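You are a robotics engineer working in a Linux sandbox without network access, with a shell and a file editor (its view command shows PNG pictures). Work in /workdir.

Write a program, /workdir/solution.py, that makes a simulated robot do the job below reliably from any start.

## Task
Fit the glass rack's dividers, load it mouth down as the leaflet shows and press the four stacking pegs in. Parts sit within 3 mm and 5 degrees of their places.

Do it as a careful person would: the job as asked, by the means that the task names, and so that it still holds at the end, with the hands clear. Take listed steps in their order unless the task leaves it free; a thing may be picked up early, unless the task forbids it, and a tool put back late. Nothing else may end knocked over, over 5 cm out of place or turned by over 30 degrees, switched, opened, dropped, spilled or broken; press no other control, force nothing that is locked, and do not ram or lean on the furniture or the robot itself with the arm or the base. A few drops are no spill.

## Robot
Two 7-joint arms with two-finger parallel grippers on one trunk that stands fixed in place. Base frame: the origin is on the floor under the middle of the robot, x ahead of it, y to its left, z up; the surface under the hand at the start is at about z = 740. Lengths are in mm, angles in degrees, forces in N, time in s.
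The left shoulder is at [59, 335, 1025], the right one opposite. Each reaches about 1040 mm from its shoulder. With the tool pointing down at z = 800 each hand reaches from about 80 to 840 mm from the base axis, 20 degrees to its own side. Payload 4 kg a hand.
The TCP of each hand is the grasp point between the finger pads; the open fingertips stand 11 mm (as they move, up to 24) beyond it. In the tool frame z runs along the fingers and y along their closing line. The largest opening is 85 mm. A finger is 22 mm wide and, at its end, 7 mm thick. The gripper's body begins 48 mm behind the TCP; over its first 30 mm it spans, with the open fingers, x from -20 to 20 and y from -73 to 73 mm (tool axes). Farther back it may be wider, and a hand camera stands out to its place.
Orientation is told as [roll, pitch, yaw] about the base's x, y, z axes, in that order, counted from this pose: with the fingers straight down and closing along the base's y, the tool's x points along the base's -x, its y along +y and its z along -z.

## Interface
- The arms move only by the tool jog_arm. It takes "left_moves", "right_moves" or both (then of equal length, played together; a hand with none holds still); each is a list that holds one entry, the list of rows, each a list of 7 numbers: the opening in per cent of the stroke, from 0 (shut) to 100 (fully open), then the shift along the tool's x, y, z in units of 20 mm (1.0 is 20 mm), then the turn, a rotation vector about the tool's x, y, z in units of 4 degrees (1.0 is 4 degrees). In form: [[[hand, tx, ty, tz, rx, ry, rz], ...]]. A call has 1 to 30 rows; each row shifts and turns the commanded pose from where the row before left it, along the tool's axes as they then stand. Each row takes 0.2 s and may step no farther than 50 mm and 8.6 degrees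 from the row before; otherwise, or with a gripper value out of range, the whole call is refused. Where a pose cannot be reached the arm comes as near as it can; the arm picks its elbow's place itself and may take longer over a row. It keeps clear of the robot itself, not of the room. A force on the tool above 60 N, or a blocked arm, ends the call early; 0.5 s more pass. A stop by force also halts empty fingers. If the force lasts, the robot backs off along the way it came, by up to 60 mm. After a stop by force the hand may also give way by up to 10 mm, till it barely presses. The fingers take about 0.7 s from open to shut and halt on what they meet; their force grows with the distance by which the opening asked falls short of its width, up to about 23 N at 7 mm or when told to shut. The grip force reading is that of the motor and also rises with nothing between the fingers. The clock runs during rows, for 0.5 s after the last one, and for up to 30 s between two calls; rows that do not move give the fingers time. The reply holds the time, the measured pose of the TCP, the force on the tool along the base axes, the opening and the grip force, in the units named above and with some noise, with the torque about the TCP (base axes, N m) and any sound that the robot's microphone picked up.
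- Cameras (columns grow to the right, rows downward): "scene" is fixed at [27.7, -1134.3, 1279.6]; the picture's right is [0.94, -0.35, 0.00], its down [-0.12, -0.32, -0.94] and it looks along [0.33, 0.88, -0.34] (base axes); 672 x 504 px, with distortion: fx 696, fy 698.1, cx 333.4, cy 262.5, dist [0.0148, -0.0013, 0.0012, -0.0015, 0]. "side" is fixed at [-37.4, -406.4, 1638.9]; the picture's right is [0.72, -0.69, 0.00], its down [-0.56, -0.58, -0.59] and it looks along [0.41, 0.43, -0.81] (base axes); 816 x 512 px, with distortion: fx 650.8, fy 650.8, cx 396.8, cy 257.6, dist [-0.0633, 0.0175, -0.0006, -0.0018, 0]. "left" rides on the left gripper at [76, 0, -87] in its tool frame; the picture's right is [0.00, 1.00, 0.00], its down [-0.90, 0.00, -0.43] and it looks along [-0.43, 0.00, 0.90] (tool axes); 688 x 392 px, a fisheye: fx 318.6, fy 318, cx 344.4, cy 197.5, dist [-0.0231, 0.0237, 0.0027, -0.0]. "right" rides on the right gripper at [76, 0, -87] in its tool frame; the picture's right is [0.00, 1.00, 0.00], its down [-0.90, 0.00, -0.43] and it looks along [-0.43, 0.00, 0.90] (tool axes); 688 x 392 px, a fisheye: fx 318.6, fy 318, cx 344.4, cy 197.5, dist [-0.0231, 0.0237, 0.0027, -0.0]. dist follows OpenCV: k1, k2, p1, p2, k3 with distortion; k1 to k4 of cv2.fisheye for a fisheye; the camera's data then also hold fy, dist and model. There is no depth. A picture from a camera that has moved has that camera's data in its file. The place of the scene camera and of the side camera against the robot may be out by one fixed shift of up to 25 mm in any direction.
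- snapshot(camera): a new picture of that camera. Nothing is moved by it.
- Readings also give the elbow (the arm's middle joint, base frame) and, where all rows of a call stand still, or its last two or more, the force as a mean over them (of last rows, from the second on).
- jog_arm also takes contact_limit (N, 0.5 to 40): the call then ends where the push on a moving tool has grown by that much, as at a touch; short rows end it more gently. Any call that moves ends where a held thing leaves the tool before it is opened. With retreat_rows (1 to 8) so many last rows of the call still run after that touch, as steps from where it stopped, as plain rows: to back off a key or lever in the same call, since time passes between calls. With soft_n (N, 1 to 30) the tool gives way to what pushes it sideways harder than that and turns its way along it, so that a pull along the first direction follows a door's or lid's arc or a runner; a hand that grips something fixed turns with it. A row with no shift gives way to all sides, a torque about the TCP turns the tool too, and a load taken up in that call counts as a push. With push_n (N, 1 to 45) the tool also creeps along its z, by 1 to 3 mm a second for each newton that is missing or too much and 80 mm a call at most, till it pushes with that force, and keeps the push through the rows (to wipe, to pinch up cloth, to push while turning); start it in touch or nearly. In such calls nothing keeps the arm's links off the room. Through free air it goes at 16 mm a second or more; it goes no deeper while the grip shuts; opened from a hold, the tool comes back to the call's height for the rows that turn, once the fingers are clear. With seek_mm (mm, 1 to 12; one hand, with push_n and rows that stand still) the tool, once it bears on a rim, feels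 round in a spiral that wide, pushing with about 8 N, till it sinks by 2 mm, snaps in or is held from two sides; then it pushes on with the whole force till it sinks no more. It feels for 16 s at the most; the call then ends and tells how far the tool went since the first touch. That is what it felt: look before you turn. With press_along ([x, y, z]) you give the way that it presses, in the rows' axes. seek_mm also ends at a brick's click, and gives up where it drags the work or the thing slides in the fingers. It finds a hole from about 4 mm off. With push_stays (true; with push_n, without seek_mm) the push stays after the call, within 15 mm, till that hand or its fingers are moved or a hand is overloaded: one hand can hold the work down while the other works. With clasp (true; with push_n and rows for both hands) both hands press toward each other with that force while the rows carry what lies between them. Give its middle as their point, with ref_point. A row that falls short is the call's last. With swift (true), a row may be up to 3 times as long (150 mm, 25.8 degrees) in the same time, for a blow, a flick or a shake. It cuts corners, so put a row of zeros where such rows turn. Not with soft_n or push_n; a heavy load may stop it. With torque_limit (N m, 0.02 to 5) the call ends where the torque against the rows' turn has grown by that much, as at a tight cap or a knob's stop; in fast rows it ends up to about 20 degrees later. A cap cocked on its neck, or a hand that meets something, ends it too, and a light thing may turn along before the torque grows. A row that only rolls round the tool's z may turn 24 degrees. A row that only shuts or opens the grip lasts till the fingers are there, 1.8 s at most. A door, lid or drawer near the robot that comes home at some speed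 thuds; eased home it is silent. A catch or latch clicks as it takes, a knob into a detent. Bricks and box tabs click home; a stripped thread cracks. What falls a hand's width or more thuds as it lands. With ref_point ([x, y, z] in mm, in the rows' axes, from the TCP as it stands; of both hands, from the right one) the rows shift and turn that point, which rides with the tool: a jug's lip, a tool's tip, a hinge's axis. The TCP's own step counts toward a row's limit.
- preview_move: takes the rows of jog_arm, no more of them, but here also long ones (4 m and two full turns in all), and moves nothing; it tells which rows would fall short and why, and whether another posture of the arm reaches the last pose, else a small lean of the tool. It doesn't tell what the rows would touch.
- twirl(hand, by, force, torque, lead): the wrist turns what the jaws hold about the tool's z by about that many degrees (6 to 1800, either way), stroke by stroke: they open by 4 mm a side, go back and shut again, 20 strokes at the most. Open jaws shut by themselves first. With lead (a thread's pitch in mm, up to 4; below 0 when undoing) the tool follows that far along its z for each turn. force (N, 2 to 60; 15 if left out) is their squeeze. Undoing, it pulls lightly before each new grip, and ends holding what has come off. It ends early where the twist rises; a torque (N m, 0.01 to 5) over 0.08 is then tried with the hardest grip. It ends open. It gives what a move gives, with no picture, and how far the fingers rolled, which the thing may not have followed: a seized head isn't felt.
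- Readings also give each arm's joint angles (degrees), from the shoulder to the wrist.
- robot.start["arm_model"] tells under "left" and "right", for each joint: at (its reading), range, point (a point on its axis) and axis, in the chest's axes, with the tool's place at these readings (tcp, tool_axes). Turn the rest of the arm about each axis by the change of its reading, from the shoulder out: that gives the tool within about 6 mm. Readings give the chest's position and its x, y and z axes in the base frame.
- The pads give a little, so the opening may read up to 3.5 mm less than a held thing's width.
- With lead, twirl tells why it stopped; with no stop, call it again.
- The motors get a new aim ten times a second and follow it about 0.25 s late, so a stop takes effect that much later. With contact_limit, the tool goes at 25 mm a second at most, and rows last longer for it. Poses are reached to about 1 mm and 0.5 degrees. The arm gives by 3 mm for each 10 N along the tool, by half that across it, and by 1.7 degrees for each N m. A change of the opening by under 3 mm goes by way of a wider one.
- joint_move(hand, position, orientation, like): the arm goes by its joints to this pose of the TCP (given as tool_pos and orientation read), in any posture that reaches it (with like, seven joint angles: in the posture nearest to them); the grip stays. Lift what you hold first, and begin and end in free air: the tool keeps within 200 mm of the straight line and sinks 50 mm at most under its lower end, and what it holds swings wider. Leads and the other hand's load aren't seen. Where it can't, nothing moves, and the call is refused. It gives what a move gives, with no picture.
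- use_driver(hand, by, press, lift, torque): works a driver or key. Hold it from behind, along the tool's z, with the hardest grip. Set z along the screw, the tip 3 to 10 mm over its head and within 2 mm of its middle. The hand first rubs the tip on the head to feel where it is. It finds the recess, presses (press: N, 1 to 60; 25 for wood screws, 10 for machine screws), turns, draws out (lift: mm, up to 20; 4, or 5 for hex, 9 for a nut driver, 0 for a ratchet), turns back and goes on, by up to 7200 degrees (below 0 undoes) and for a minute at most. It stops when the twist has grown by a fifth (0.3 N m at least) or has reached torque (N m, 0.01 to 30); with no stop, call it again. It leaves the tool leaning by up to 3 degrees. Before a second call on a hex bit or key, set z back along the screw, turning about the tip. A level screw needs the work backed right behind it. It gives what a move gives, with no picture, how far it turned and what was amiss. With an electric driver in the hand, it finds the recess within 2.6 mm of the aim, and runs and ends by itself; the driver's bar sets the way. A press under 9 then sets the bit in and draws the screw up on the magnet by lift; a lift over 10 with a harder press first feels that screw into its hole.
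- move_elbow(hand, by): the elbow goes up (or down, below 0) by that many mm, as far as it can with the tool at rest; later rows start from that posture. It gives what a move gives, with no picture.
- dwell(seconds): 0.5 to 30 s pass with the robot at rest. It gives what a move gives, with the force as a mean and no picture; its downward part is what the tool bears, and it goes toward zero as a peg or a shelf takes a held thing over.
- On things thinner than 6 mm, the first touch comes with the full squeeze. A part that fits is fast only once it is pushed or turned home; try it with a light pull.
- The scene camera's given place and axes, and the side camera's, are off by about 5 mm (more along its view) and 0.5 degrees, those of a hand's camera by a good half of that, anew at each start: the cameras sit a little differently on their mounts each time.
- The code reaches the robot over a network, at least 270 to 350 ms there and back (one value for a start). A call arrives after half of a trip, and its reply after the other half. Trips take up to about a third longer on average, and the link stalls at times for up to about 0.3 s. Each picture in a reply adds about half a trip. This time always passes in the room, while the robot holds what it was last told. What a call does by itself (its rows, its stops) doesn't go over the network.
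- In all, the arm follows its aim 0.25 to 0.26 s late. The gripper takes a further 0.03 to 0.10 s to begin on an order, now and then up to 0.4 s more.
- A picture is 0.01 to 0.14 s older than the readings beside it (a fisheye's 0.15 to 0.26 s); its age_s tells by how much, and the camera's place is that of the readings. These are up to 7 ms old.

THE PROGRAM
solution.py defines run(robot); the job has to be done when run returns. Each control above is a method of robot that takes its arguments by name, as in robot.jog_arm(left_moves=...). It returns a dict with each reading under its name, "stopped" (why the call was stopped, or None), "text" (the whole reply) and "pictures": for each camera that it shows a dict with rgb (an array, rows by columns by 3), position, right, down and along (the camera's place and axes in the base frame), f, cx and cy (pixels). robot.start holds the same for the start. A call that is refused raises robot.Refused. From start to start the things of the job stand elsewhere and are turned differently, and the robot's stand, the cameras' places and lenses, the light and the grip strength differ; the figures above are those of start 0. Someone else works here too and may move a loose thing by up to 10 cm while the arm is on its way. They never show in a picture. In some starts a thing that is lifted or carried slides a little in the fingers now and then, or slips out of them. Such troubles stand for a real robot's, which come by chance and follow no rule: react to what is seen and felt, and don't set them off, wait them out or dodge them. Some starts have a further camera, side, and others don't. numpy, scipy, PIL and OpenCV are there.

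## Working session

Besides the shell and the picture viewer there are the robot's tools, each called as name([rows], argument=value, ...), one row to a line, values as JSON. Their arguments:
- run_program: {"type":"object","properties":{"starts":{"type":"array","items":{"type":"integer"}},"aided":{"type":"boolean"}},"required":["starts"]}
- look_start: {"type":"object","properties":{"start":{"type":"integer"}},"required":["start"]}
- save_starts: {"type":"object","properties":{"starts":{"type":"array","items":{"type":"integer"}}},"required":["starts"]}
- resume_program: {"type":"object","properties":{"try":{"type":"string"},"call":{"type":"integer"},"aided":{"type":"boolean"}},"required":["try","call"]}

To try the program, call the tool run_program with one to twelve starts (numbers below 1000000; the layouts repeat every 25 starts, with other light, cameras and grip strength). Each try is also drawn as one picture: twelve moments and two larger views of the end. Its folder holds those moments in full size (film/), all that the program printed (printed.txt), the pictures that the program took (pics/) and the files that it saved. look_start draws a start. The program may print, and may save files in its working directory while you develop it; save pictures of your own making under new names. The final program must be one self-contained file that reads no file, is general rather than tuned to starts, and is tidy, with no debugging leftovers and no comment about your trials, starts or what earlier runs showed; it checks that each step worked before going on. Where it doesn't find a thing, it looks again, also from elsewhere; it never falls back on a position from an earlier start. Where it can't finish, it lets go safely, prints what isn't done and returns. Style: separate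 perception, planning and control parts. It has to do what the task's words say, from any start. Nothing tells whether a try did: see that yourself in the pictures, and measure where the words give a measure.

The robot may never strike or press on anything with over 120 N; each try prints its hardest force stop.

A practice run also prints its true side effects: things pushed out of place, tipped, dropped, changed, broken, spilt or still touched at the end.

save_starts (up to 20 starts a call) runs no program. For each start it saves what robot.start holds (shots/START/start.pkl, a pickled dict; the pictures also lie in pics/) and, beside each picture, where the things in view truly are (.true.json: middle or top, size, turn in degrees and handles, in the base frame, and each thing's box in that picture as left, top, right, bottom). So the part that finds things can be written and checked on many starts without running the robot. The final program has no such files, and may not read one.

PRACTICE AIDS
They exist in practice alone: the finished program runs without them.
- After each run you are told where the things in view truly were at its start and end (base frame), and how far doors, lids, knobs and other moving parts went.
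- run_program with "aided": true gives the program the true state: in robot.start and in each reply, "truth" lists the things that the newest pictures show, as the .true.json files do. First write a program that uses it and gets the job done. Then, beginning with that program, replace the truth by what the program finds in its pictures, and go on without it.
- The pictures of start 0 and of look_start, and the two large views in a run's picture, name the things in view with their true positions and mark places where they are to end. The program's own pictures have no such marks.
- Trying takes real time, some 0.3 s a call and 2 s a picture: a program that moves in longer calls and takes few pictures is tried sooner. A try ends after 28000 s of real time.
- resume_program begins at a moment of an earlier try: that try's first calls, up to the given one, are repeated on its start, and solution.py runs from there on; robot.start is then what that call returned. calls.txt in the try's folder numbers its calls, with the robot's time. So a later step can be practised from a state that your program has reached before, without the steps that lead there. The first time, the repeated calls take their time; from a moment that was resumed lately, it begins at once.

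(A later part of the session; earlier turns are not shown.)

```bash
cd /workdir; cat src/30_parts.py src/40_scene.py
```

```text
# ---- Dividers, glasses and pegs

def round_edges(kind, bases, axes, eye, count):
    """The edges of a round part in many poses, as seen from the eye.

    Gives points, tangents, the way out, whether each lies on the outline and whether it can be seen.
    """
    outline = np.array(OUTLINE[kind])
    axes = np.broadcast_to(axes, bases.shape)[:, None]
    to_eye = eye - bases[:, None]
    eye_h = np.sum(to_eye * axes, axis=2, keepdims=True)
    eye_r = np.maximum(np.linalg.norm(to_eye - eye_h * axes, axis=2, keepdims=True), 1e-6)
    front = (to_eye - eye_h * axes) / eye_r
    side = np.cross(axes, front)
    faces = [(0.0, -1.0)] + [unit([dh, -dr]) for dh, dr in np.diff(outline, axis=0)] + [(0.0, 1.0)]
    pieces = []

    def add(h, r, cos, sin, tangent, out, on_outline, seen):
        shape = np.broadcast_shapes(np.shape(h), cos.shape, eye_h.shape)[:2]
        share = (PIN - h) / np.maximum(eye_h - h, 1e-6)
        crossing = np.hypot(r * cos + share * (eye_r - r * cos), r * sin * (1 - share))
        behind_head = (kind == "peg") & (h < PIN) & (eye_h > PIN) & (crossing < outline[:, 1].max() + 0.7)
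        vectors = bases[:, None] + h * axes + r * (cos * front + sin * side), tangent, out
        pieces.append([np.broadcast_to(v, (*shape, 3)) for v in vectors]
                      + [np.broadcast_to(flag, (*shape, 1))[..., 0] for flag in (on_outline, seen & ~behind_head)])

    for k, (h, r) in enumerate(outline):
        if r < outline[:, 1].max() and k + 1 < len(outline) and outline[k + 1, 0] == h:
            continue
        cos, sin = circle(max(12, round(count * r / 25))).T[:2, None, :, None]
        below, above = (n[0] * (eye_r * cos - r) + n[1] * (eye_h - h) > 0 for n in faces[k:k + 2])
        normal = np.add(faces[k], faces[k + 1])
        add(h, r, cos, sin, cos * side - sin * front, normal[0] * (cos * front + sin * side) + normal[1] * axes,
            below ^ above, below | above if k == len(outline) - 1 and kind in GLASSES else below ^ above)
    for (h0, r0), (h1, r1) in zip(outline, outline[1:]):
        if h1 - h0 > 8:
            slope = (r1 - r0) / (h1 - h0)
            h = np.linspace(h0 + 2, h1 - 2, max(3, round(count * (h1 - h0) / 160)))[None, :, None]
            graze = (r0 + slope * (eye_h - h0)) / eye_r
            cos = np.clip(graze, -1, 1)
            for sin in (np.sqrt(1 - cos * cos), -np.sqrt(1 - cos * cos)):
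                out = cos * front + sin * side
                add(h, r0 + slope * (h - h0), cos, sin, axes + slope * out, out, True, np.abs(graze) < 0.97)
    return [np.concatenate(column, axis=1) for column in zip(*pieces)]


def divider_edges(kind, pose, eye):
    """Like round_edges, for one divider. The corners on its slotted side are chamfered."""
    half = np.array([DIVIDER_HALF, DIVIDER_THICK / 2, DIVIDER_HEIGHT / 2])
    eye = pose.local(eye) - half * EZ
    runs = (np.linspace(-88, 88, 36), np.array([-0.4, 0.0, 0.4] * 3), np.linspace(-22, 22, 12))
    rows = []
    for along, run in enumerate(runs):
        for signs in itertools.product((-1, 1), repeat=2):
            normals = np.delete(np.eye(3), along, axis=0) * np.array(signs)[:, None]
            out = normals.sum(axis=0)
            first, second = normals @ (eye - out * half) > 0
            shown = first != second and (along != 1 or out[2] > 0)
            corner = out * half
            if along == 1 and (out[2] > 0) == (kind == "blue"):
                corner -= DIVIDER_CHAMFER * normals[int(out @ (eye - corner) > 0) ^ int(first)]
            rows += [(corner + s * np.eye(3)[along] + half * EZ, np.eye(3)[along], out, shown) for s in run]
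    points, tangents, out, shown = (np.array(column) for column in zip(*rows))
    return pose.apply(points), tangents @ pose.R.T, out @ pose.R.T, shown, shown


def part_edges(part, eye):
    if part.kind in DIVIDERS:
        return divider_edges(part.kind, part.pose, eye)
    return [a[0] for a in round_edges(part.kind, part.pose.p[None], part.axis, eye, 90 if part.kind == "peg" else 56)]


def part_matches(view, part, reach, obstacles):
    """A part's edge points found in a view: points, pixels, normals; and how many were sought."""
    points, tangents, out, on_outline, seen = part_edges(part, view.pose.p)
    sought = seen & (on_outline | (part.kind == "clear"))
    sought[sought] = view.sees(points[sought], obstacles)
    points = points[sought]
    pixels, normals = view.normals(points, tangents[sought], out[sought])
    if part.kind == "clear":
        offset, found = view.edge_offsets(view.grey, pixels, normals, reach, 0, 2.0)
        doubled = np.column_stack([normals[:, 0] ** 2 - normals[:, 1] ** 2, 2 * normals[:, 0] * normals[:, 1]])
        found &= np.sum(view.sample(view.grain, pixels + offset[:, None] * normals) * doubled, axis=1) > 0.15
    else:
        sure, amount = view.tint(part.kind)
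        image, least = (sure, 0.15) if reach > 3 else (amount, 6.0)
        offset, found = view.edge_offsets(image, pixels, normals, reach, -1, least)
        found &= view.sample(sure, pixels + (offset[:, None] - 1.5) * normals) > 0.3
    return points[found], (pixels + offset[:, None] * normals)[found], normals[found], len(points)


def fit_part(views, part, spread, frame=None, obstacles=(), reaches=(10, 6, 4, 2.5, 2)):
    """Lays a part's edges on those of the views. Its fit becomes the share of them that lie right.

    spread tells how far it may shift (mm) and turn (degrees) from its pose, along and about the frame's axes.
    """
    frame = frame or Pose(part.middle, np.eye(3))
    obstacles = [obstacle for obstacle in obstacles if obstacle.distance(part.middle) < 160]
    stiffness = np.diag(0.6 / np.square(np.maximum(spread, 1e-3)))
    inside, state = frame.inverse() @ part.pose, np.zeros(6)

    def placed():
        return frame @ Pose(state[:3], from_rotvec(state[3:])) @ inside

    for reach in reaches:
        pose = placed()
        matches = [part_matches(view, Part(part.kind, pose), reach, obstacles) for view in views]
        if sum(len(m[0]) for m in matches) < 8:
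            return Part(part.kind, pose)
        for _ in range(4):
            moved, errors, slopes = placed() @ pose.inverse(), [], []
            for view, (points, pixels, normals, _) in zip(views, matches):
                points = moved.apply(points)
                probes = view.project(points + np.vstack([np.zeros(3), 0.1 * frame.R.T])[:, None])
                across = np.sum((probes - pixels) * normals, axis=2)
                pull = (across[1:] - across[0]).T / 0.1
                errors.append(across[0])
                slopes.append(np.hstack([pull, np.radians(np.cross(frame.local(points) - state[:3], pull))]))
            errors, slopes = np.concatenate(errors), np.vstack(slopes)
            weighted = slopes.T / (1 + (errors / (reach / 3.5)) ** 2) / 3
            state = state - np.linalg.solve(weighted @ slopes + stiffness, weighted @ errors + stiffness @ state)
    part = Part(part.kind, placed(), np.sum(np.abs(errors) < 1.0) / max(sum(m[3] for m in matches), 40))
    if part.kind == "clear":
        part.fit *= np.clip((veil_share(views, part, obstacles) - 0.3) / 0.3, 0, 1)
    return part


def veil_share(views, part, obstacles):
    """How much of a clear glass's body shows its tint; faint edges alone are found on a bare table too."""
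    points = part.middle + 0.7 * (part.surface() - part.middle)
    tints = [view.sample(view.tint("clear")[0], view.project(points))[view.sees(points, obstacles)] for view in views]
    return sum(map(np.sum, tints)) / max(sum(map(len, tints)), 10)


def colour_share(views, kind, points):
    """For each row of points, the share of those in view that show the kind's colour (or a glint)."""
    shown = seen = 0
    for view in views:
        pixels = view.project(points)
        clear = view.sample(view.clear, pixels) > 0.99
        glint = view.sample(view.rgb, pixels).min(axis=-1) > 235 if kind == "brass" else 0
        shown = shown + np.sum(np.maximum(view.sample(view.tint(kind)[0], pixels), 0.5 * glint) * clear, axis=-1)
        seen = seen + clear.sum(axis=-1)
    return shown / np.maximum(seen, points.shape[-2] / 2)


def core_points(kind, bases, axes):
    return bases[:, None] + np.linspace(0.35, 0.85, 4)[:, None] * height_of(kind) * axes[:, None]


def grain_along(view, points, tangents):
    """How well the view's edges run along the tangents at these points, from -1 to 1."""
    pixels = view.project(points)
    u, v = np.moveaxis(unit(view.project(points + tangents) - pixels), -1, 0)
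    grain = view.sample(cv2.GaussianBlur(view.grain, (0, 0), 1.6), pixels)
    return grain[..., 0] * (v * v - u * u) - grain[..., 1] * 2 * u * v


def outline_scores(views, kind, bases, axes):
    """How well the edges of the views run along those of a round part, for each of many poses."""
    total, count = np.zeros(len(bases)), np.zeros(len(bases))
    for view in views:
        rows = np.flatnonzero(view.sees(bases + axes * height_of(kind) / 2))
        for chunk in np.array_split(rows, 1 + len(rows) // 4000) if len(rows) else ():
            points, tangents, _, _, seen = round_edges(kind, bases[chunk], axes[chunk], view.pose.p, 18)
            total[chunk] += np.sum(seen * grain_along(view, points, tangents), axis=1)
            count[chunk] += seen.sum(axis=1)
    return total / (count + 25)


def round_guesses(views, kind, middles, axes, most):
    """The likeliest poses of a round part among all pairs of these middles and axes."""
    middles = middles[colour_share(views, kind, middles[:, None]) > 0.45]
    middles, axes = np.repeat(middles, len(axes), axis=0), np.tile(axes, (len(middles), 1))
    bases = middles - axes * height_of(kind) / 2
    if not len(bases):
        return []
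    scores = outline_scores(views, kind, bases, axes)
    scores += 0.5 * (colour_share(views, kind, core_points(kind, bases, axes)) - 0.7)
    guesses = []
    while len(guesses) < most and scores.max() > 0.1:
        best = scores.argmax()
        guesses.append(Pose(bases[best], axes_around(axes[best])))
        scores[(np.linalg.norm(middles - middles[best], axis=1) < 15) & (axes @ axes[best] > 0)] = 0
    return guesses


def divider_guesses(views, kind, floor):
    """Poses of dividers on edge that would explain the long patches of their colour."""
    guesses = []
    for view in views:
        mask = cv2.morphologyEx((view.tint(kind)[0] * view.clear > 0.5).astype(np.uint8), cv2.MORPH_CLOSE,
                                np.ones((5, 5), np.uint8))
        for contour in cv2.findContours(mask, cv2.RETR_EXTERNAL, cv2.CHAIN_APPROX_NONE)[0]:
            if len(contour) < 100:
                continue
            spots = view.on_level(contour[:, 0], TABLE + TRAY + DIVIDER_HEIGHT)
            spots = view.on_level(contour[:, 0], floor(spots.mean(axis=0)) + DIVIDER_HEIGHT)
            along = np.linalg.svd(spots - spots.mean(axis=0), full_matrices=False)[2][0]
            across = np.cross(EZ, along)
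            across *= np.sign(across @ (spots.mean(axis=0) - view.pose.p))
            a, b = np.percentile(spots @ along, (0.5, 99.5))
            if 0.6 < (b - a) / (2 * DIVIDER_HALF) < 1.4:
                far = np.percentile(spots @ across, 80) - DIVIDER_THICK / 2
                for middle in {a + DIVIDER_HALF, b - DIVIDER_HALF}:
                    foot = middle * along + far * across
                    guesses.append(level_pose(*foot[:2], floor(foot), heading(along)))
    return guesses


def level_grid(centre, reach, step, floor, height, taken):
    """Points of a grid at a height over the floor, without those at which something else is known to be."""
    xs, ys = (np.arange(c - r, c + r + 0.1, step) for c, r in zip(centre, np.broadcast_to(reach, 2)))
    points = box_corners(xs, ys, (0,))
    points[:, 2] = floor(points) + height
    for obstacle in taken:
        points = points[obstacle.distance(points) > 5]
    return points


def distinct(parts):
    """Keeps the best fitting of all parts that claim the same room."""
    kept = []
    for part in sorted(parts, key=lambda p: -p.fit):
        if all(np.linalg.norm(part.middle - other.middle) > (14 if "peg" in (part.kind, other.kind) else 35)
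               for other in kept):
            kept.append(part)
    return kept


def find_standing(views, kind, centre, reach, floor, taken):
    """The parts of a kind that stand within reach of the centre; floor gives the height under any point."""
    if kind in DIVIDERS:
        guesses, spread = divider_guesses(views, kind, floor), (20, 20, 0.7, 1, 0.3, 5)
    else:
        middles = level_grid(centre, reach, 3.0 if kind == "peg" else 4.0, floor, height_of(kind) / 2, taken)
        guesses, spread = round_guesses(views, kind, middles, EZ[None], 8), (10, 10, 0.5, 0, 0, 0)
    reaches = (5, 3, 2, 2) if kind == "clear" else (8, 5, 4, 2.5, 2)
    return distinct(fit_part(views, Part(kind, pose), spread, pose, reaches=reaches) for pose in guesses)


def find_lying(views, kind, centre, reach, floor, taken):
    """The round parts of a kind that lie on their side."""
    height = radius_of(kind, height_of(kind) / 2)
    middles = level_grid(centre, reach, 3.0 if kind == "peg" else 5.0, floor, height, taken)
    return distinct(fit_part(views, Part(kind, pose), (10, 10, 1, 3, 3, 10), reaches=(8, 5, 4, 2.5, 2))
                    for pose in round_guesses(views, kind, middles, circle(24), 6))


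def stray_colour(view, kind, obstacles):
    """An image that is up to 1 where a kind's colour shows and nothing known explains it, and down to -1 elsewhere."""
    stray = 2 * view.tint(kind)[0] - 1
    for obstacle in obstacles:
        if isinstance(obstacle, Part):
            behind = view.cover([obstacle.surface()], grow=3) > 0
            stray[behind] = 0 if HUES[obstacle.kind] == HUES[kind] else np.maximum(stray[behind], -0.3)
        elif isinstance(obstacle, Leaflet):
            page = box_corners(np.linspace(-PAGE_HALF, PAGE_HALF, 9), np.linspace(0, PAGE_TOP, 7), (0,))
            stray[view.cover([obstacle.page.apply(page)]) > 0] = 0
    return stray * view.clear


def stray_spot(view, kind, centre, obstacles):
    """Where the biggest unexplained patch of a kind's colour near the centre is; None if there is none."""
    width = 3.0 if kind == "peg" else 10.0 if kind == "clear" else 6.0
    stray = cv2.GaussianBlur(stray_colour(view, kind, obstacles), (0, 0), width)
    _, _, stats, middles = cv2.connectedComponentsWithStats((stray > 0.3).astype(np.uint8))
    spots = view.on_level(middles, TABLE + 30)
    areas = stats[:, cv2.CC_STAT_AREA] * (np.linalg.norm(spots - centre, axis=1) < 260)
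    areas[0] = 0
    return spots[areas.argmax()] if areas.max() > 2 * width ** 2 else None


def skin(kind):
    """Points over a part, from its middle, and for each its normal times its share of the whole skin."""
    if kind in DIVIDERS:
        points = box_corners(np.linspace(-88, 88, 12), (0,), (-20, 0, 20))
        return points, np.tile(EY / len(points), (len(points), 1))
    height = height_of(kind)
    rings = [(circle(7) * radius_of(kind, h) + h * EZ, circle(7) * 2 * radius_of(kind, h) * height / 42)
             for h in (np.arange(6) + 0.5) * height / 6]
    rings += [(circle(4) * 0.65 * radius_of(kind, h) + h * EZ, np.tile(EZ * radius_of(kind, h) ** 2 / 4, (4, 1)))
              for h in (0, height)]
    points, normals = (np.vstack(column) for column in zip(*rings))
    return points - height / 2 * EZ, normals / np.linalg.norm(normals, axis=1).sum()


def tumbled_guesses(views, kind, centre, obstacles):
    """Poses, however turned, in which a part would cover most of the stray colour round the centre, and little else."""
    random, (points, normals) = np.random.default_rng(0), skin(kind)
    strays = [cv2.GaussianBlur(stray_colour(view, kind, obstacles), (0, 0), 2.0) for view in views]

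    def scores(middles, turns):
        spots, faces = (np.einsum("nij,kj->nki", turns.as_matrix(), rows) for rows in (points, normals))
        spots += middles[:, None]
        covered = sum(view.sample(stray, view.project(spots))
                      * np.abs(np.einsum("nki,ni->nk", faces, unit(view.pose.p - middles)))
                      for view, stray in zip(views, strays))
        return covered.sum(axis=1) - 0.05 * np.maximum(TABLE - spots[..., 2].min(axis=1), 0)

    step = 4.0 if kind == "peg" else 8.0
    middles = box_corners(*(c + np.arange(-12, 13) * step for c in centre[:2]), TABLE + np.arange(4.0, 130, step))
    depth = sum(view.sample(cv2.GaussianBlur(stray, (0, 0), step), view.project(middles))
                for view, stray in zip(views, strays))
    middles = np.repeat(middles[np.argsort(-depth)[:300]], 60, axis=0)
    turns = Rotation.random(len(middles), random)
    best, tries = np.argsort(-scores(middles, turns))[:24], 40
    for spread in np.geomspace(12, 1, 12):
        shifts, swings = spread * random.normal(size=(2, len(best) * tries, 3))
        shifts[::tries] = swings[::tries] = 0
        middles = middles[best.repeat(tries)] + shifts * step / 8
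        turns = turns[best.repeat(tries)] * Rotation.from_rotvec(swings * [2, 1, 1], degrees=True)
        merit = scores(middles, turns).reshape(-1, tries)
        best = (merit.argmax(axis=1) + tries * np.arange(len(best)))[np.argsort(-merit.max(axis=1))]
    return [Pose(middles[i] - R[:, 2] * height_of(kind) / 2, R) for i, R in zip(best[:8], turns[best[:8]].as_matrix())]


def find_tumbled(views, kind, centre, obstacles):
    """The part near the centre that has come to rest in whatever pose. The views must be from different sides."""
    def fitted(part):
        return fit_part(views, part, (8, 8, 8, 8, 8, 8), None, obstacles, (8, 5, 4, 2.5, 2, 2))

    def holes_filled(part):
        holes = part.pose.apply(box_corners(DIVIDER_HOLES, (0,), (DIVIDER_HOLE_ROW[kind],)))
        return colour_share(views, kind, holes) - 0.12 * part.axis[2]

    guesses = [Part(kind, pose) for pose in tumbled_guesses(views, kind, centre, obstacles)]
    part = max((fitted(part) for guess in guesses for part in (guess, guess.upended())), key=lambda p: p.fit)
    return fitted(min(part, part.upended(), key=holes_filled)) if kind in DIVIDERS else part


def in_sight(views, part, obstacles):
    """Whether most of a part's outline would show in one of the views."""
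    obstacles = [obstacle for obstacle in obstacles if obstacle.distance(part.middle) < 160]
    for view in views:
        points, _, _, on_outline, seen = part_edges(part, view.pose.p)
        points = points[on_outline & seen]
        if np.linalg.norm(part.middle - view.pose.p) < 480 and view.sees(points, obstacles).mean() > 0.6:
            return True
    return False


def refit(views, part, floor, obstacles):
    """Fits a part at rest anew, near the pose that it was known to have; what is on the floor stays on it."""
    gap = part.surface()[:, 2].min() - floor(part.middle)
    frame = Pose(part.middle, part.pose.R if part.kind in DIVIDERS and part.tilt < 5 else np.eye(3))
    if abs(gap) > 2.5 or 8 < part.tilt < 80:
        spread = (2, 2, 0.5 * len(views), 1.5, 1.5, 2)
    else:
        gap -= DIVIDER_THICK / 2 * abs(part.pose.R[2, 1]) if part.kind in DIVIDERS else 0
        part = Part(part.kind, part.pose.shifted(-gap * EZ))
        spread = (4, 4, 0.4, *((2, 2, 4) if part.tilt >= 5 else (0.7, 0.2, 2) if part.kind in DIVIDERS else (0, 0, 0)))
    fits = [fit_part(views, part, spread, frame, obstacles, (4, 2.5, 2))]
    if fits[0].fit < SURE_FIT:
        fits.append(fit_part(views, part, spread, frame, obstacles, (10, 7, 4, 2.5, 2)))
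    return max(fits, key=lambda p: p.fit)


def fit_held(views, kind, tool, in_hand, obstacles):
    """Finds how a part sits in the fingers; it can have slid along them and swung about their closing line."""
    pads = Pose(tool.apply([0, 0, 10]), tool.R)
    roll = 8 if kind in DIVIDERS and grip_width(kind, in_hand) > DIVIDER_THICK else 0.4
    best = None
    for x, z, swing in ((0, 0, 0), (0, 7, 0), (6, 3, 0), (-6, 3, 0), (0, 3, 9), (0, 3, -9), (0, 14, 0),
                        (12, 3, 0), (-12, 3, 0), (0, 3, 18), (0, 3, -18)):
        guess = pads @ Pose(np.array([x, 0, z]), turn(EY, swing)) @ pads.inverse() @ tool @ in_hand
        reaches = (4, 3, 2.5, 2) if best is None else (10, 7, 4, 2.5, 2)
        part = fit_part(views, Part(kind, guess), (3, 0.3, 3, roll, 3, 0.4), pads, obstacles, reaches)
        if best is None or part.fit > 1.25 * best.fit + 0.02:
            best = part
        if best.fit > SURE_FIT:
            break
    return Part(kind, tool.inverse() @ best.pose, best.fit)


# ---- What is known of the scene

SEARCH_ORDER = ("green", "brass", "blue", "yellow", "peg", "clear")


@dataclass(eq=False)
class Place:
    """Where a part belongs and, once it is there, how it truly sits; both in the rack's frame."""
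    kind: str
    pose: Pose
    filled: Pose = None
    pressed: bool = False

    def error(self, part):
        """How far a part is off the place: sideways and upward in mm, and its turn in degrees."""
        shift = part.middle - Part(self.kind, self.pose).middle
        twist = wrap(part.pose.yaw - self.pose.yaw, 180) if self.kind in DIVIDERS else 0.0
        return np.hypot(*shift[:2]), shift[2], np.hypot(part.tilt, twist)

    def holds(self, part):
        aside, up, turned = self.error(part)
        if self.kind == "peg":
            return self.pressed and part.fit > FAINT_FIT and aside < 3 and up < 4.5 and turned < 6
        return part.fit > FAINT_FIT and aside < 2.4 and up < 2.6 and turned < 3.5

    def stands_proud(self, part):
        aside, up, turned = self.error(part)
        entered = part.fit > FAINT_FIT and aside < 4 and turned < 12
        return entered and (self.kind == "peg" or (self.kind in DIVIDERS and up > 1))

    @property
    def done(self):
        return bool(self.filled) and self.holds(Part(self.kind, self.filled, 1.0))


def rack_places(plan):
    """All places in the order of the leaflet's steps."""
    places = [Place("blue", level_pose(x, 0, RACK_FLOOR, 90)) for x in (GUIDE, -GUIDE)]
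    places += [Place("yellow", level_pose(0, y, RACK_FLOOR, 0)) for y in (GUIDE, -GUIDE)]
    places += [Place(kind, level_pose(*cell, RACK_FLOOR, 0)) for kind in GLASSES for cell in plan if plan[cell] == kind]
    return places + [Place("peg", level_pose(x, y, RACK_TOP - PIN, 0)) for x in (POST, -POST) for y in (POST, -POST)]


class Scene:
    """The rack, the leaflet and the parts, kept up to date from the pictures."""

    def __init__(self):
        self.rack = None
        self.leaflet = None
        self.trays = []
        self.fittings = []
        self.places = []
        self.loose = []
        self.mirages = []

    def seated(self, but=None):
        return [Part(place.kind, self.rack @ place.filled)
                for place in self.places if place.filled and place is not but]

    def things(self, but=None):
        return [part for part in self.loose if part is not but] + self.seated(but)

    def obstacles(self, but=None):
        return (self.things(but) + (rack_blocks(self.rack) if self.rack else [])
                + ([self.leaflet] if self.leaflet else []))

    def missing(self, kind):
        return COUNT[kind] - sum(part.kind == kind for part in self.things())

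    def floor(self, points):
        """The height of the table, or of the tray or the rack's floor on it, under these points."""
        height = np.full(np.shape(points)[:-1], TABLE)
        floors = [(tray, TRAY_HALF, TRAY) for tray in self.trays] + [(self.rack, RACK_INNER, RACK_FLOOR)]
        for pose, half, thickness in floors:
            height = np.where(np.all(np.abs(pose.local(points)[..., :2]) < half, axis=-1), TABLE + thickness, height)
        return height

    def find_trays(self, views):
        """Finds the trays round the dividers and the glasses that are known; the blue dividers tell the way round."""
        feet = {kind: [part.pose.p for part in self.loose if part.kind == kind] for kind in COUNT}
        self.trays, self.fittings = [], []
        if feet["blue"] and feet["yellow"]:
            blue, yellow = (np.mean(feet[kind], axis=0) for kind in DIVIDERS)
            row = level_pose(*(blue + yellow)[:2] / 2, TABLE, heading(blue - yellow))
            self.trays.append(find_tray(views, [row @ level_pose(-np.mean(TRAY_SLOTS), 0, 0, 0)]))
            self.fittings += tray_blocks(self.trays[-1], fitted=True)
        if feet["green"] and feet["brass"]:
            x, y, _ = np.median(feet["green"] + feet["brass"], axis=0)
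            yaw = self.trays[0].yaw if self.trays else 0
            self.trays.append(find_tray(views, [level_pose(x, y, TABLE, yaw + more) for more in (0, 90)]))
            self.fittings += tray_blocks(self.trays[-1], fitted=False)

    def over_rack(self, point, margin=0.0):
        return np.abs(self.rack.local(point)[:2]).max() < RACK_OUTER + margin

    def follow_rack(self, views, hiding=()):
        """Finds the rack where it was, or else wherever it has been moved to; tells whether it did."""
        def fitted(rack, reaches):
            carried = [Part(place.kind, rack @ place.filled) for place in self.places if place.filled]
            return fit_rack(views, rack, self.loose + carried + list(hiding), reaches)

        rack, share = fitted(self.rack, (3, 2, 2))
        if share < SURE_RACK_FIT:
            moved = [fitted(guess, (9, 6, 4, 2.5, 2)) for guess in (self.rack, search_known_rack(views, self.rack))]
            rack, share = max([(rack, share + 0.03), *moved], key=lambda fit: fit[1])
        if share > RACK_FIT:
            self.rack = rack
        return share > RACK_FIT

    def refit(self, views, part):
        return refit(views, part, self.floor, self.obstacles(but=part))

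    def has_room(self, part):
        inner = part.middle + 0.6 * (part.surface() - part.middle)
        if part.kind in GLASSES and part.tilt < 10:
            inner = inner[inner[:, 2] > part.middle[2] - 1]
        spots = [(thing.kind, thing.middle) for thing in self.things()] + self.mirages
        return (clearance(self.obstacles(), inner) > -1.0
                and all(kind != part.kind or np.linalg.norm(spot - part.middle) > 10 for kind, spot in spots))

    def admit(self, views, found):
        """Takes up the found parts that fit well; one too many of a kind has to fit clearly better than another."""
        for part in sorted(found, key=lambda p: -p.fit):
            known = [each for each in self.loose if each.kind == part.kind]
            rival = min(known, key=lambda p: p.fit) if known and self.missing(part.kind) <= 0 else None
            if (rival or self.missing(part.kind) > 0) and self.has_room(part):
                part = self.refit(views, part)
                if part.fit > max(GOOD_FIT, rival.fit + 0.1 if rival else 0):
                    self.loose = [each for each in self.loose if each is not rival] + [part]

    def discover(self, views, kind, centre, reach):
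        """Looks near the centre for parts of a kind that stand or lie, unless all of them are surely known."""
        if self.missing(kind) <= 0 and all(part.fit > DOUBTFUL_FIT for part in self.loose if part.kind == kind):
            return
        taken = self.obstacles()
        found = find_standing(views, kind, centre, reach, self.floor, taken)
        if kind == "peg" or (kind in GLASSES and np.max(reach) < 260
                             and sum(p.fit > SURE_FIT and self.has_room(p) for p in found) < self.missing(kind)):
            found += find_lying(views, kind, centre, reach, self.floor, taken)
        self.admit(views, found)

    def examine(self, views, kind, centre):
        """Looks for a part at the centre that may have come to rest in any pose."""
        taken = self.obstacles()
        tumbled = find_tumbled(views, kind, centre, taken)
        tumbled.fit -= 0.08
        level = find_standing(views, kind, centre, 50.0, self.floor, taken)
        self.admit(views, [self.refit(views, part) for part in level] + [tumbled])

    def recheck(self, views, centre, reach):
        """Looks whether the loose parts near the centre are still there, and where those that aren't have gone."""
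        for part in list(self.loose):
            if part.distance(centre) > reach or not in_sight(views, part, self.obstacles(but=part)):
                continue
            seen = self.refit(views, part)
            if seen.fit > GOOD_FIT:
                part.pose, part.fit = seen.pose, seen.fit
            else:
                self.loose.remove(part)
        for kind in SEARCH_ORDER:
            self.discover(views, kind, centre, reach + 20)

    def measure(self, views, place):
        """The part that sits at a place as the views show it, in the rack's frame."""
        guess = Part(place.kind, self.rack @ (place.filled or place.pose))
        spread = (1, 1, 1.5, 0.3, 0.7, 0.7) if place.kind in DIVIDERS else (4, 4, 1, 0.7, 0.7, 0)
        if place.kind == "peg":
            spread = (0.7, 0.7, 4, 1.5, 1.5, 0)
        others = self.obstacles(but=place)
        part = max((fit_part(views, guess, spread, Pose(guess.middle, guess.pose.R), others, reaches)
                    for reaches in ((3, 2.5, 2), (10, 6, 4, 2.5, 2))), key=lambda p: p.fit)
        return Part(part.kind, self.rack.inverse() @ part.pose, part.fit)
```

```bash
cd /workdir; sed -n 1,330p src/70_job.py
```

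```text
@dataclass
class Load:
    """A part in a hand, with its pose in the tool's frame; if that is awkward, it has to be gripped anew."""
    arm: Arm
    kind: str
    in_hand: Pose
    awkward: bool

    @property
    def part(self):
        return Part(self.kind, self.arm.pose @ self.in_hand)

    @property
    def lost(self):
        return "left the tool" in self.arm.stopped or self.arm.opening < 0.5 * grip_width(self.kind, self.in_hand)

    def tool_for(self, pose):
        return pose @ self.in_hand.inverse()


class Job:
    """Takes the leaflet's steps one by one, checks each, and starts a step anew after a setback."""

    def __init__(self, robot):
        self.robot = robot
        readings = dict(robot.start)
        left, right = (Arm(robot, side, readings) for side in SIDES)
        left.other, right.other = right, left
        self.arms = {"left": left, "right": right}
        self.scene = Scene()
        self.planner = Planner(self.scene, robot.start)
        self.load = None
        self.last_seen = None
        self.dropped = False

    # ---- Moving about

    @property
    def hands(self):
        return {side: arm.pose for side, arm in self.arms.items()}

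    def carries(self, arm):
        return bool(self.load) and self.load.arm is arm

    def check_hold(self):
        load = self.load
        if load and load.lost:
            self.load, self.last_seen, self.dropped = None, load.part, True
            raise Setback(f"the {NAMES[load.kind]} slipped out of the fingers")

    def go(self, arm, *waypoints, step=40.0):
        arrived = arm.move(*waypoints, step=step)
        self.check_hold()
        if not arrived:
            raise Setback(f"the {arm.side} hand did not get where it was sent")

    def way(self, arm, goal):
        load = Part(self.load.kind, self.load.in_hand).surface() if self.carries(arm) else None
        others = arm.other.block() + ([self.load.part] if self.carries(arm.other) else [])
        return self.planner.route(arm.side, arm.aim, goal, max(arm.opening, arm.asked), load, others)

    def reach(self, arm, *goals):
        """Goes over the things on the table to the first of the goals that has a free way; tells whether one had."""
        for goal in goals:
            way = self.way(arm, goal)
            if way and arm.can_pass(way):
                self.go(arm, *way, step=28.0 if self.carries(arm) else 45.0)
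                return True
        return False

    def travel(self, arm, *goals):
        """Like reach; if need be, by way of the parking spot and with the other hand out of the way."""
        if self.reach(arm, *goals):
            return
        self.park(arm, untwist=True)
        if self.reach(arm, *goals):
            return
        if not self.carries(arm.other):
            self.park(arm.other)
        if not self.reach(arm, *goals):
            raise Setback(f"there is no free way for the {arm.side} hand")

    def park(self, arm, untwist=False):
        """Takes a hand high up to its own side, and sets its arm's posture right there if it needs that."""
        y = SIDES[arm.side] * 450 + (self.scene.rack.p[1] / 3 if self.scene.rack else 0)
        spot = Pose(np.array([445.0, y, TABLE + 290]), tool_axes(0))
        there = np.linalg.norm(arm.pose.p - spot.p) < 20 or self.reach(arm, spot)
        if not there:
            inward = np.array([min(arm.pose.p[0], 480), *arm.pose.p[1:]])
            self.reach(arm, *(Pose(np.array([x, y, z]), arm.pose.R) for z in (spot.p[2], spot.p[2] - 50)
                              for x, y, _ in (spot.p, (spot.p + inward) / 2, inward)))
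        if (untwist or arm.twisted or not there) and arm.pose.p[2] > TABLE + 225:
            arm.untwist(spot.p)
            self.check_hold()

    def look_at(self, point, distance, arm=None, earlier=()):
        """A picture from over a point, by the hand on that side."""
        arm = arm or self.arms["left" if point[1] > self.scene.rack.p[1] - 40 else "right"]
        if np.linalg.norm((arm.other.pose.p - point)[:2]) < 330:
            self.park(arm.other)
        arm.asked = STROKE
        self.travel(arm, *self.planner.viewpoints(arm.side, point, arm.pose, distance, earlier))
        return arm.look()

    # ---- Getting to know the scene

    def find_rack(self):
        left, right = self.arms.values()
        left.asked = right.asked = STROKE
        self.park(right)
        if left.twisted:
            self.park(left)
        views = [right.look()]
        for x, y, lean in ((420, 60, 0), (440, 0, 20), (400, -80, 0), (440, -100, 25), (470, 200, 0), (440, 150, 25)):
            self.go(left, Pose(np.array([x, y, TABLE + 300.0]), tool_axes(0, lean)))
            views.append(left.look())
            rack = face_tag(views, search_rack(views))
            self.scene.leaflet = find_leaflet(views)
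            if rack and self.scene.leaflet:
                self.scene.rack = rack
                return
        raise Setback("the rack and the leaflet were not both seen")

    def calibrate(self, arm, anchor):
        """Fits a camera's mount from views all round the rack. The anchor's arm gives the frame for both."""
        scene, sign, views = self.scene, SIDES[arm.side], []
        self.park(arm.other)
        arm.asked = STROKE
        for yaw, lean, x, y, distance in ((0, 0, 0, 120, 260), (0, 0, 0, 0, 230), (0, 22, -30, 0, 240),
                                          (90, -22, 0, 0, 240), (180, -22, 0, 0, 240), (180, -10, -20, 130, 260)):
            R = tool_axes(sign * yaw, lean)
            aimed = scene.rack.p + [x, sign * y, RACK_WALL]
            tool = Pose(aimed - distance * R @ turn(EY, -17) @ EZ - R @ CAMERA_ON_TOOL, R)
            if self.reach(arm, tool):
                views.append(arm.look())
        mount, rack, share = fit_mount(views, search_known_rack(views, scene.rack))
        if len(views) < 4 or share < 0.6:
            raise Setback("the rack did not keep its place in the pictures")
        shift = (scene.rack.p - rack.p) * [1, 1, 0]
        shift = (0 if anchor or np.linalg.norm(shift) > 2 else shift) + (TABLE - rack.p[2]) * EZ
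        arm.set_mount(np.append(mount, shift))
        scene.rack = rack.shifted(shift)
        for view in views:
            view.set_mount(arm.mount)
        return views

    def survey(self):
        scene = self.scene
        self.find_rack()
        views = {}
        for arm in self.arms.values():
            views[arm.side] = self.calibrate(arm, anchor=arm.side == "left")
            beside = scene.rack.p[1] + SIDES[arm.side] * 300
            for x in (660, 380):
                views[arm.side].append(self.look_at(np.array([x, beside, TABLE]), 350.0, arm))
        scene.leaflet = find_leaflet(views["left"][:4] + views["right"][:4]) or scene.leaflet
        plan = read_plan(views["left"] + views["right"], scene.leaflet)
        if not plan:
            view = self.look_at(scene.leaflet.page.apply([*PAGE_PLAN, 0]) - 60 * EX, 260.0)
            plan = read_plan([view], find_leaflet([view]) or scene.leaflet)
        if not plan:
            raise Setback("the leaflet's plan could not be read")
        scene.places = rack_places(plan)
        for kinds in (("green", "brass", "blue", "yellow"), SEARCH_ORDER):
            scene.find_trays([view for side in SIDES for view in views[side][:1] + views[side][-3:]])
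            scene.loose = []
            for kind, side in itertools.product(kinds, SIDES):
                centre = (560, scene.rack.p[1] + SIDES[side] * 290)
                scene.discover(views[side][:1] + views[side][-3:], kind, centre, (360, 330))
        for kind in COUNT:
            self.search(kind, COUNT[kind], 4)
        return True

    def search(self, kind, wanted, most=99):
        """Looks from more places until as many loose parts of a kind are known as are wanted."""
        scene = self.scene
        y = scene.rack.p[1]
        spots = [np.array([x, y + aside, TABLE]) for aside in (0, 280, -280, 480, -480) for x in (340, 560, 780)
                 if abs(aside) > PAGE_HALF or x < scene.leaflet.pose.p[0]]
        if self.last_seen:
            here = np.array([*self.last_seen.middle[:2], TABLE])
            spots = [here] + sorted(spots, key=lambda spot: np.linalg.norm(spot - here))
        for spot in spots[:most]:
            if sum(part.kind == kind for part in scene.loose) >= wanted:
                break
            with suppress(Setback):
                views = [self.look_at(spot, 320.0)]
                if scene.over_rack(spot, margin=120):
                    scene.follow_rack(views)
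                stray = stray_spot(views[0], kind, spot, scene.obstacles())
                if stray is not None:
                    views = self.look_round(stray, views)
                    scene.examine(views, kind, stray)
                scene.recheck(views, spot, 200.0)

    def look_round(self, point, views):
        """Adds closer pictures of a point from other sides."""
        for _ in range(3):
            with suppress(Setback):
                views = views + [self.look_at(point, 250.0, earlier=views[1:])]
        return views

    # ---- Picking up

    def post_lookout(self, arm, part, busy):
        """Puts the idle hand where its camera sees the part arrive, clear of the poses in which the other is busy."""
        avoid = [block for tool in busy for block in arm.other.block(tool)]
        arm.asked = STROKE
        spots = self.planner.lookouts(arm.side, part, arm.pose, avoid)
        if any(spot.near(arm.pose, 45, 15) for spot in spots) and self.planner.room([arm.pose], STROKE, avoid) > 3:
            return
        if not self.load and spots and not self.way(arm, spots[0]):
            self.park(arm.other)
        if not self.reach(arm, *spots):
            self.park(arm, untwist=True)
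            self.reach(arm, *spots)

    def can_follow(self, plan):
        """Posts the other hand for a plan and tells whether the arm can then go all its way."""
        arm, kind, hover = self.arms[plan.side], plan.part.kind, backed(plan.tool, HIGH_HOVER)
        leaving = hover if is_tipped(plan.part, plan.skew) else plan.tool
        if plan.end is None:
            self.park(arm.other)
            onward = [raised(leaving, HIGH_HOVER)]
        else:
            arrival = raised(plan.end, entry_height(kind))
            self.post_lookout(arm.other, Part(kind, arrival @ plan.grip.inverse()), [hover, plan.tool, arrival])
            load = Part(kind, plan.grip.inverse()).surface()
            onward = self.planner.route(arm.side, leaving, arrival, plan.opening, load, arm.other.block(), plan.part)
            onward = onward and [*onward, plan.end]
        there = onward and self.way(arm, hover)
        return bool(there) and arm.can_pass([*there, plan.tool, *onward])

    def shove(self, part):
        """Pushes a fallen part into the open with the shut fingertips."""
        for side, start, end in self.planner.shoves(part):
            arm = self.arms[side]
            self.park(arm.other)
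            arm.asked = 0
            if arm.can_pass([raised(start, HIGH_HOVER), start, end]) and self.reach(arm, raised(start, HIGH_HOVER)):
                self.go(arm, raised(start, LOW_HOVER), step=20.0)
                arm.settle(raised(start, LOW_HOVER), within=1.0)
                if arm.feel_to(start, 4.0, 4.0) < 4:
                    arm.feel_to(end, 5.0, 30.0)
                arm.move(raised(arm.pose, HIGH_HOVER), step=15.0)
                return

    def choose_fetch(self, kind, targets):
        """The best plan that the arm can follow, and whether the part has to be gripped anew after it."""
        scene = self.scene
        if self.dropped:
            self.dropped = False
            self.search(kind, sum(part.kind == kind for part in scene.loose) + 1, 4)
        self.search(kind, 1)
        parts = sorted((part for part in scene.loose if part.kind == kind), key=lambda part: (
            part.tilt < 5, not scene.over_rack(part.middle), np.linalg.norm(part.middle - scene.rack.p)))
        for part in parts:
            for goals in self.planner.destinations(part, targets, self.hands):
                for plan in self.planner.fetches(part, goals, self.hands)[:10]:
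                    if self.can_follow(plan):
                        return plan, goals is not targets
        self.last_seen = parts[0] if parts else None
        if parts and parts[0].tilt > 20:
            self.shove(parts[0])
        scene.loose = [part for part in scene.loose if part not in parts]
        raise Setback(f"no {NAMES[kind]} was found where a hand can take it")

    def close_on(self, arm, kind, tool, grip):
        """Goes the last of the way to a part and shuts the fingers; tells whether they hold it as was planned.

        Across a fallen divider they shut right on the floor; if it rears up between them, it is left standing.
        """
        arm.settle(backed(tool, LOW_HOVER), within=0.8)
        if arm.feel_to(tool, 4.0, 2.5) > 4.0:
            raise Setback(f"the fingers met something on their way to the {NAMES[kind]}")
        width = grip_width(kind, grip.inverse())
        arm.settle(tool, within=0.8, tries=1)
        if kind in DIVIDERS and width > 30:
            arm.feel_to(raised(tool, -4), 3.0, 9.0)
        arm.grip(0)
        return -5 < arm.opening - width < 7 if width > 30 else -2.4 < arm.opening - width < 1.3

    def take_up(self, arm, kind, pose, awkward):
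        in_hand = arm.pose.inverse() @ pose
        self.load = Load(arm, kind, in_hand.shifted(-Part(kind, in_hand).middle[1] * EY), awkward)

    def fetch(self, kind, targets):
        """Picks up a part of this kind, looking twice on the way down whether it is still there."""
        scene = self.scene
        for arm in self.arms.values():
            if arm.twisted:
                self.park(arm)
        plan, awkward = self.choose_fetch(kind, targets)
        arm, part = self.arms[plan.side], plan.part
        arm.asked = plan.opening
        self.travel(arm, backed(plan.tool, HIGH_HOVER))
        self.last_seen, planned = part, plan.tool
        views = [arm.look()]
        scene.recheck(views, part.middle, 110.0)
        if (part not in scene.loose or np.linalg.norm(plan.tool.p - planned.p) > 12
                or self.planner.pick_room(part, plan.tool, plan.opening) < 0.3):
            raise Setback(f"the {NAMES[kind]} or its neighbours are not where they were")
        self.go(arm, backed(plan.tool, LOW_HOVER), step=25.0)
        views.append(arm.look())
        if scene.refit(views[1:], part).fit < FAINT_FIT:
            self.go(arm, backed(plan.tool, HIGH_HOVER))
            scene.recheck([arm.look()], part.middle, 110.0)
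            raise Setback(f"the {NAMES[kind]} is no longer under the hand")
        part.pose = scene.refit(views, part).pose
        held = self.close_on(arm, kind, plan.tool, plan.grip)
        if held or arm.opening < 0.3 * grip_width(kind, plan.grip.inverse()):
            scene.loose.remove(part)
            scene.mirages += [] if held or part.fit > SURE_FIT else [(kind, part.middle)]
        if not held:
            raise Setback(f"the fingers did not close on the {NAMES[kind]}")
        self.take_up(arm, kind, skewed(part, plan.skew), awkward)
        if is_tipped(part, plan.skew):
            self.go(arm, backed(plan.tool, HIGH_HOVER), step=20.0)

    # ---- Gripping anew

    def hand_over(self):
        """Passes the load to the other hand, which takes it by its upper end."""
        load, giver, taker = self.load, self.load.arm, self.load.arm.other
        self.park(taker, untwist=True)
        for pose, grip in self.planner.handovers(giver.side, load.kind, load.in_hand, self.hands):
            taker.asked = grip_width(load.kind, grip.inverse()) + FINGER_PLAY
            if self.reach(giver, load.tool_for(pose)) and self.reach(taker, backed(pose @ grip, HANDOVER_GAP)):
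```

```bash
cd /workdir; sed -n 331,640p src/70_job.py
```

```text
                break
        else:
            raise Setback(f"the {NAMES[load.kind]} cannot be passed to the other hand")
        try:
            for gap in (HIGH_HOVER, LOW_HOVER):
                self.sight(rack_too=False)
                self.go(taker, backed(load.part.pose @ grip, gap), step=20.0)
            self.sight(rack_too=False)
            if not self.close_on(taker, load.kind, load.part.pose @ grip, grip):
                raise Setback(f"the fingers did not close on the {NAMES[load.kind]}")
        except Setback:
            taker.draw_back(HANDOVER_GAP)
            raise
        self.take_up(taker, load.kind, load.part.pose, False)
        giver.draw_back(HANDOVER_GAP)
        self.park(giver)

    def put_down(self, targets):
        """Sets the load on a free spot, from which it can be picked up in a better way."""
        load, arm = self.load, self.load.arm
        self.park(arm.other)
        poses = (pose for poses in self.planner.stopovers(load.part, targets, self.hands)
                 for _, _, pose in self.planner.seats(arm.side, load.kind, load.in_hand, poses, arm.pose))
        for pose in poses:
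            above = raised(load.tool_for(pose), 40)
            if arm.can_pass([*(self.way(arm, above) or [above]), load.tool_for(pose)]) and self.reach(arm, above):
                break
        else:
            self.park(arm, untwist=True)
            raise Setback(f"there is no spot to put the {NAMES[load.kind]} down on")
        self.sight(rack_too=False)
        tool = load.tool_for(pose)
        self.go(arm, raised(tool, 15), step=10.0)
        left = arm.feel_to(raised(tool, -5), 2.5, 9.0)
        self.check_hold()
        if left > 12:
            self.go(arm, raised(tool, 40))
            raise Setback(f"the {NAMES[load.kind]} met something on its way down")
        self.scene.loose.append(Part(load.kind, pose, 1.0))
        self.let_go()

    # ---- Putting in

    def sight(self, rack_too=True):
        """Measures the rack and the held part with both cameras; gives how far the part had slid."""
        load, scene = self.load, self.scene
        views = [load.arm.look(), load.arm.other.look()]
        if rack_too and not scene.follow_rack(views, [load.part]):
            self.park(load.arm)
            scene.follow_rack([self.look_at(scene.rack.p, 380.0, load.arm.other), load.arm.look()], [load.part])
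            raise Setback("the rack is not to be seen where it was")
        held = fit_held(views, load.kind, load.arm.pose, load.in_hand, scene.obstacles())
        slid = np.linalg.norm(held.surface() - Part(load.kind, load.in_hand).surface(), axis=1).max()
        if held.fit < FAINT_FIT:
            return 0.0
        load.in_hand = held.pose
        return slid

    def bring(self, places):
        """Carries the load over one of the places; gives that place and the part's seat in the rack's frame."""
        load, scene, arm = self.load, self.scene, self.load.arm
        rise, parked = entry_height(load.kind), False
        for _ in range(5):
            targets = [scene.rack @ place.pose for place in places]
            for _, index, seat in self.planner.seats(arm.side, load.kind, load.in_hand, targets, arm.pose):
                arrival = raised(load.tool_for(seat), rise)
                if arm.can_pass([*(self.way(arm, arrival) or [arrival]), load.tool_for(seat)]):
                    break
            else:
                if not parked:
                    parked = True
                    self.park(arm, untwist=True)
                    self.park(arm.other)
                    continue
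                load.awkward = True
                raise Setback(f"the {NAMES[load.kind]} cannot be put in as it is held")
            self.post_lookout(arm.other, Part(load.kind, raised(seat, rise)), [arm.pose, arrival])
            if not self.reach(arm, arrival):
                self.travel(arm, arrival)
                self.post_lookout(arm.other, load.part, [arrival])
            seat = scene.rack.inverse() @ seat
            self.sight()
            if np.linalg.norm(raised(load.tool_for(scene.rack @ seat), rise).p - arrival.p) < 6:
                return places[index], seat
        raise Setback(f"the {NAMES[load.kind]} keeps shifting")

    def lower_divider(self, seat):
        """Lowers a divider into its guides; tells whether it went so deep that it can be let go.

        It enters one end first and that end is set against the wall, which leaves all the play to the other.
        """
        load, arm = self.load, self.load.arm
        first = -1 if seat.R[0, 0] > 0 else 1
        steps = [Pose(np.array([first * shift, 0, DIVIDER_HEIGHT - depth]), turn(EY, first * tilt))
                 for depth, shift, tilt in ((-12, -3, 3.5), (0, -3, 3.5), (0, 3, 3.5), (10, 3, 1.5), (18, 0, 0))]
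        above, *entering = (load.tool_for(seat @ step) for step in steps)
        self.go(arm, above)
        arm.settle(above, within=0.7, tries=2)
        arm.move(*entering, step=4.0, contact_limit=10.0)
        self.check_hold()
        for height, slack in ((9, 3.0), (-4, 6.5)):
            proud = height + arm.feel_to(raised(load.tool_for(seat), height), 10.0, slack)
            self.check_hold()
            if proud > 20:
                return False
        return True

    def lower_glass(self, seat):
        """Lowers a glass until it stands in the middle of its cell; tells whether it got to the floor."""
        load, arm = self.load, self.load.arm
        tool = load.tool_for(seat)
        self.go(arm, raised(tool, DIVIDER_HEIGHT + 7))
        arm.settle(raised(tool, DIVIDER_HEIGHT + 7), within=1.0)
        self.check_hold()
        left = arm.feel_to(raised(tool, 9), 4.0, 3.0)
        self.check_hold()
        if left > 3:
            return False
        for _ in range(5):
            arm.settle(raised(tool, 6), within=0.7)
            left = arm.feel_to(raised(tool, -4), 3.0, 6.5)
            self.check_hold()
            if left > 9 or np.linalg.norm((load.part.pose.p - seat.p)[:2]) < 1.3:
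                break
        return left < 9

    def press_in(self, place, seat):
        """Presses a peg home, feeling round for the hole if it meets the rim; tells whether it went in."""
        arm, tool = self.load.arm, self.load.tool_for(seat)

        def proud():
            self.check_hold()
            return arm.pose.p[2] - tool.p[2]

        self.go(arm, raised(tool, PIN + 4))
        arm.settle(raised(tool, PIN + 4))
        arm.feel_to(raised(tool, PIN - 6), 4.0, 8.0)
        sounds = arm.press(PEG_PUSH, proud() + 4)
        if "snap" not in sounds and proud() > 7:
            sounds += arm.seek(12.0, 4.0)
            sounds += arm.press(PEG_PUSH, proud() + 4)
        place.pressed = "snap" in sounds
        return place.pressed or proud() < 7

    def let_go(self):
        load, self.load = self.load, None
        load.arm.ease()
        load.arm.grip(load.arm.opening + release_gap(load.kind))
        self.last_seen = load.part
        self.go(load.arm, raised(load.arm.aim, 30), raised(load.arm.aim, HIGH_HOVER), step=20.0)

    def put_in(self, places):
        scene, arm, kind = self.scene, self.load.arm, self.load.kind
        place, seat = self.bring(places)
        seat = scene.rack @ seat
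        if kind == "peg":
            entered = self.press_in(place, seat)
        else:
            entered = self.lower_divider(seat) if kind in DIVIDERS else self.lower_glass(seat)
        if not entered:
            self.go(arm, raised(self.load.tool_for(seat), entry_height(kind) + 25), step=10.0)
            self.sight()
            raise Setback(f"the {NAMES[kind]} met something on its way in")
        place.filled = place.pose
        self.let_go()
        self.inspect([arm.look(), arm.other.look()], [place])
        return bool(place.filled)

    # ---- Checking

    def closer_look(self, place):
        """Measures the part at a place from two more sides."""
        scene = self.scene
        part, views = Part(place.kind, scene.rack @ place.pose), []
        for arm in self.arms.values():
            self.post_lookout(arm, part, [])
            views.append(arm.look())
        with suppress(Setback):
            views.append(self.look_at(part.middle, 220.0))
        scene.follow_rack(views)
        return scene.measure(views, place)

    def push_home(self, part):
        """Presses on a peg or on a divider's higher half with the shut fingertips; tells whether it could."""
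        tops = part.pose.apply([[x, 0, part.height] for x in ((-60, 60) if part.kind in DIVIDERS else (0,))])
        for side, tool in self.planner.pushes(part, tops[tops[:, 2].argmax()]):
            arm = self.arms[side]
            self.park(arm.other)
            if arm.can_pass([raised(tool, 40), tool]):
                arm.asked = 0
                self.travel(arm, raised(tool, 40))
                self.go(arm, raised(tool, 6), step=15.0)
                arm.settle(raised(tool, 6), within=1.0)
                arm.feel_to(raised(tool, -8), 3.0, 14.0)
                arm.press(PEG_PUSH + 8, PIN)
                self.go(arm, raised(tool, HIGH_HOVER), step=20.0)
                return True
        return False

    def inspect(self, views, places):
        """Measures the parts at these places and pushes home what stands proud. What sits amiss counts as loose."""
        scene = self.scene
        scene.follow_rack(views)
        for place, part in [(place, scene.measure(views, place)) for place in places]:
            if not place.holds(part):
                part = self.closer_look(place)
            for _ in range(2):
                if not place.holds(part) and place.stands_proud(part):
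                    place.pressed |= self.push_home(Part(part.kind, scene.rack @ part.pose))
                    part = self.closer_look(place)
            stuck = place.kind == "peg" and place.stands_proud(part)
            place.filled = part.pose if place.holds(part) or stuck else None
            if not place.filled and part.fit > FAINT_FIT:
                scene.loose.append(Part(part.kind, scene.rack @ part.pose, part.fit))

    # ---- The whole job

    def recover(self):
        """Lifts the empty hands clear after a setback, opening fingers that are shut or wedged on something."""
        for arm in self.arms.values():
            if not self.carries(arm) and arm.pose.p[2] < TABLE + 130:
                if arm.asked == 0 or arm.opening > arm.asked + 1.5:
                    arm.grip(arm.opening + 10)
                arm.move(raised(arm.pose, min(HIGH_HOVER, TABLE + 160 - arm.pose.p[2])), step=20.0)

    def attempt(self, step, tries):
        """Repeats a step until it tells that it has worked; after more than one setback the arms start afresh."""
        reasons = []
        for _ in range(tries):
            self.planner.daring = 8.0 * len(reasons)
            try:
                if len(reasons) > 1:
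                    for arm in self.arms.values():
                        self.park(arm, untwist=not self.carries(arm))
                if step():
                    return
            except Setback as setback:
                reasons.append(str(setback))
                self.recover()
        raise Setback(reasons[-1] if reasons else "a part does not stay in its place")

    def fill_next(self):
        """Works on the first place that is still empty; tells whether one more is filled."""
        empty = [place for place in self.scene.places if not place.filled]
        if not empty:
            return True
        kind = self.load.kind if self.load else empty[0].kind
        places = [place for place in empty if place.kind == kind]
        targets = [self.scene.rack @ place.pose for place in places]
        if not self.load:
            self.fetch(kind, targets)
        if self.load.awkward and kind not in DIVIDERS and not any(taking_grips(kind, self.load.in_hand)):
            self.put_down(targets)
            return False
        if self.load.awkward:
            self.hand_over()
        return self.put_in(places)

    def final_check(self):
        middle = self.scene.rack.p + RACK_WALL * EZ
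        views = [self.look_at(middle + 60 * SIDES[arm.side] * EY, 280.0, arm) for arm in self.arms.values()]
        self.inspect(views, self.scene.places)
        return True

    def do(self):
        self.attempt(self.survey, 4)
        places = self.scene.places
        for _ in range(4):
            while not all(place.filled for place in places):
                self.attempt(self.fill_next, 12)
            self.attempt(self.final_check, 3)
            if all(place.filled for place in places):
                break

    def stand_clear(self):
        """Puts down what is still held and takes both hands away."""
        if self.load and self.load.kind not in DIVIDERS:
            with suppress(Setback):
                self.put_down([])
        if self.load:
            with suppress(Setback):
                height = self.load.part.surface()[:, 2].min() - TABLE
                self.load.arm.feel_to(raised(self.load.arm.pose, -height), 2.5, np.inf)
                self.let_go()
        with suppress(Setback):
            self.recover()
        for arm in self.arms.values():
            with suppress(Setback):
                self.park(arm)


def run(robot):
    job = Job(robot)
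    try:
        job.do()
    except Setback as setback:
        print(f"Stopped: {setback}.")
    job.stand_clear()
    for kind, count in COUNT.items():
        missing = count - sum(place.kind == kind and place.done for place in job.scene.places)
        if missing:
            print(f"Not done: {missing} of {count} of the kind '{NAMES[kind]}' not seen in place.")
```

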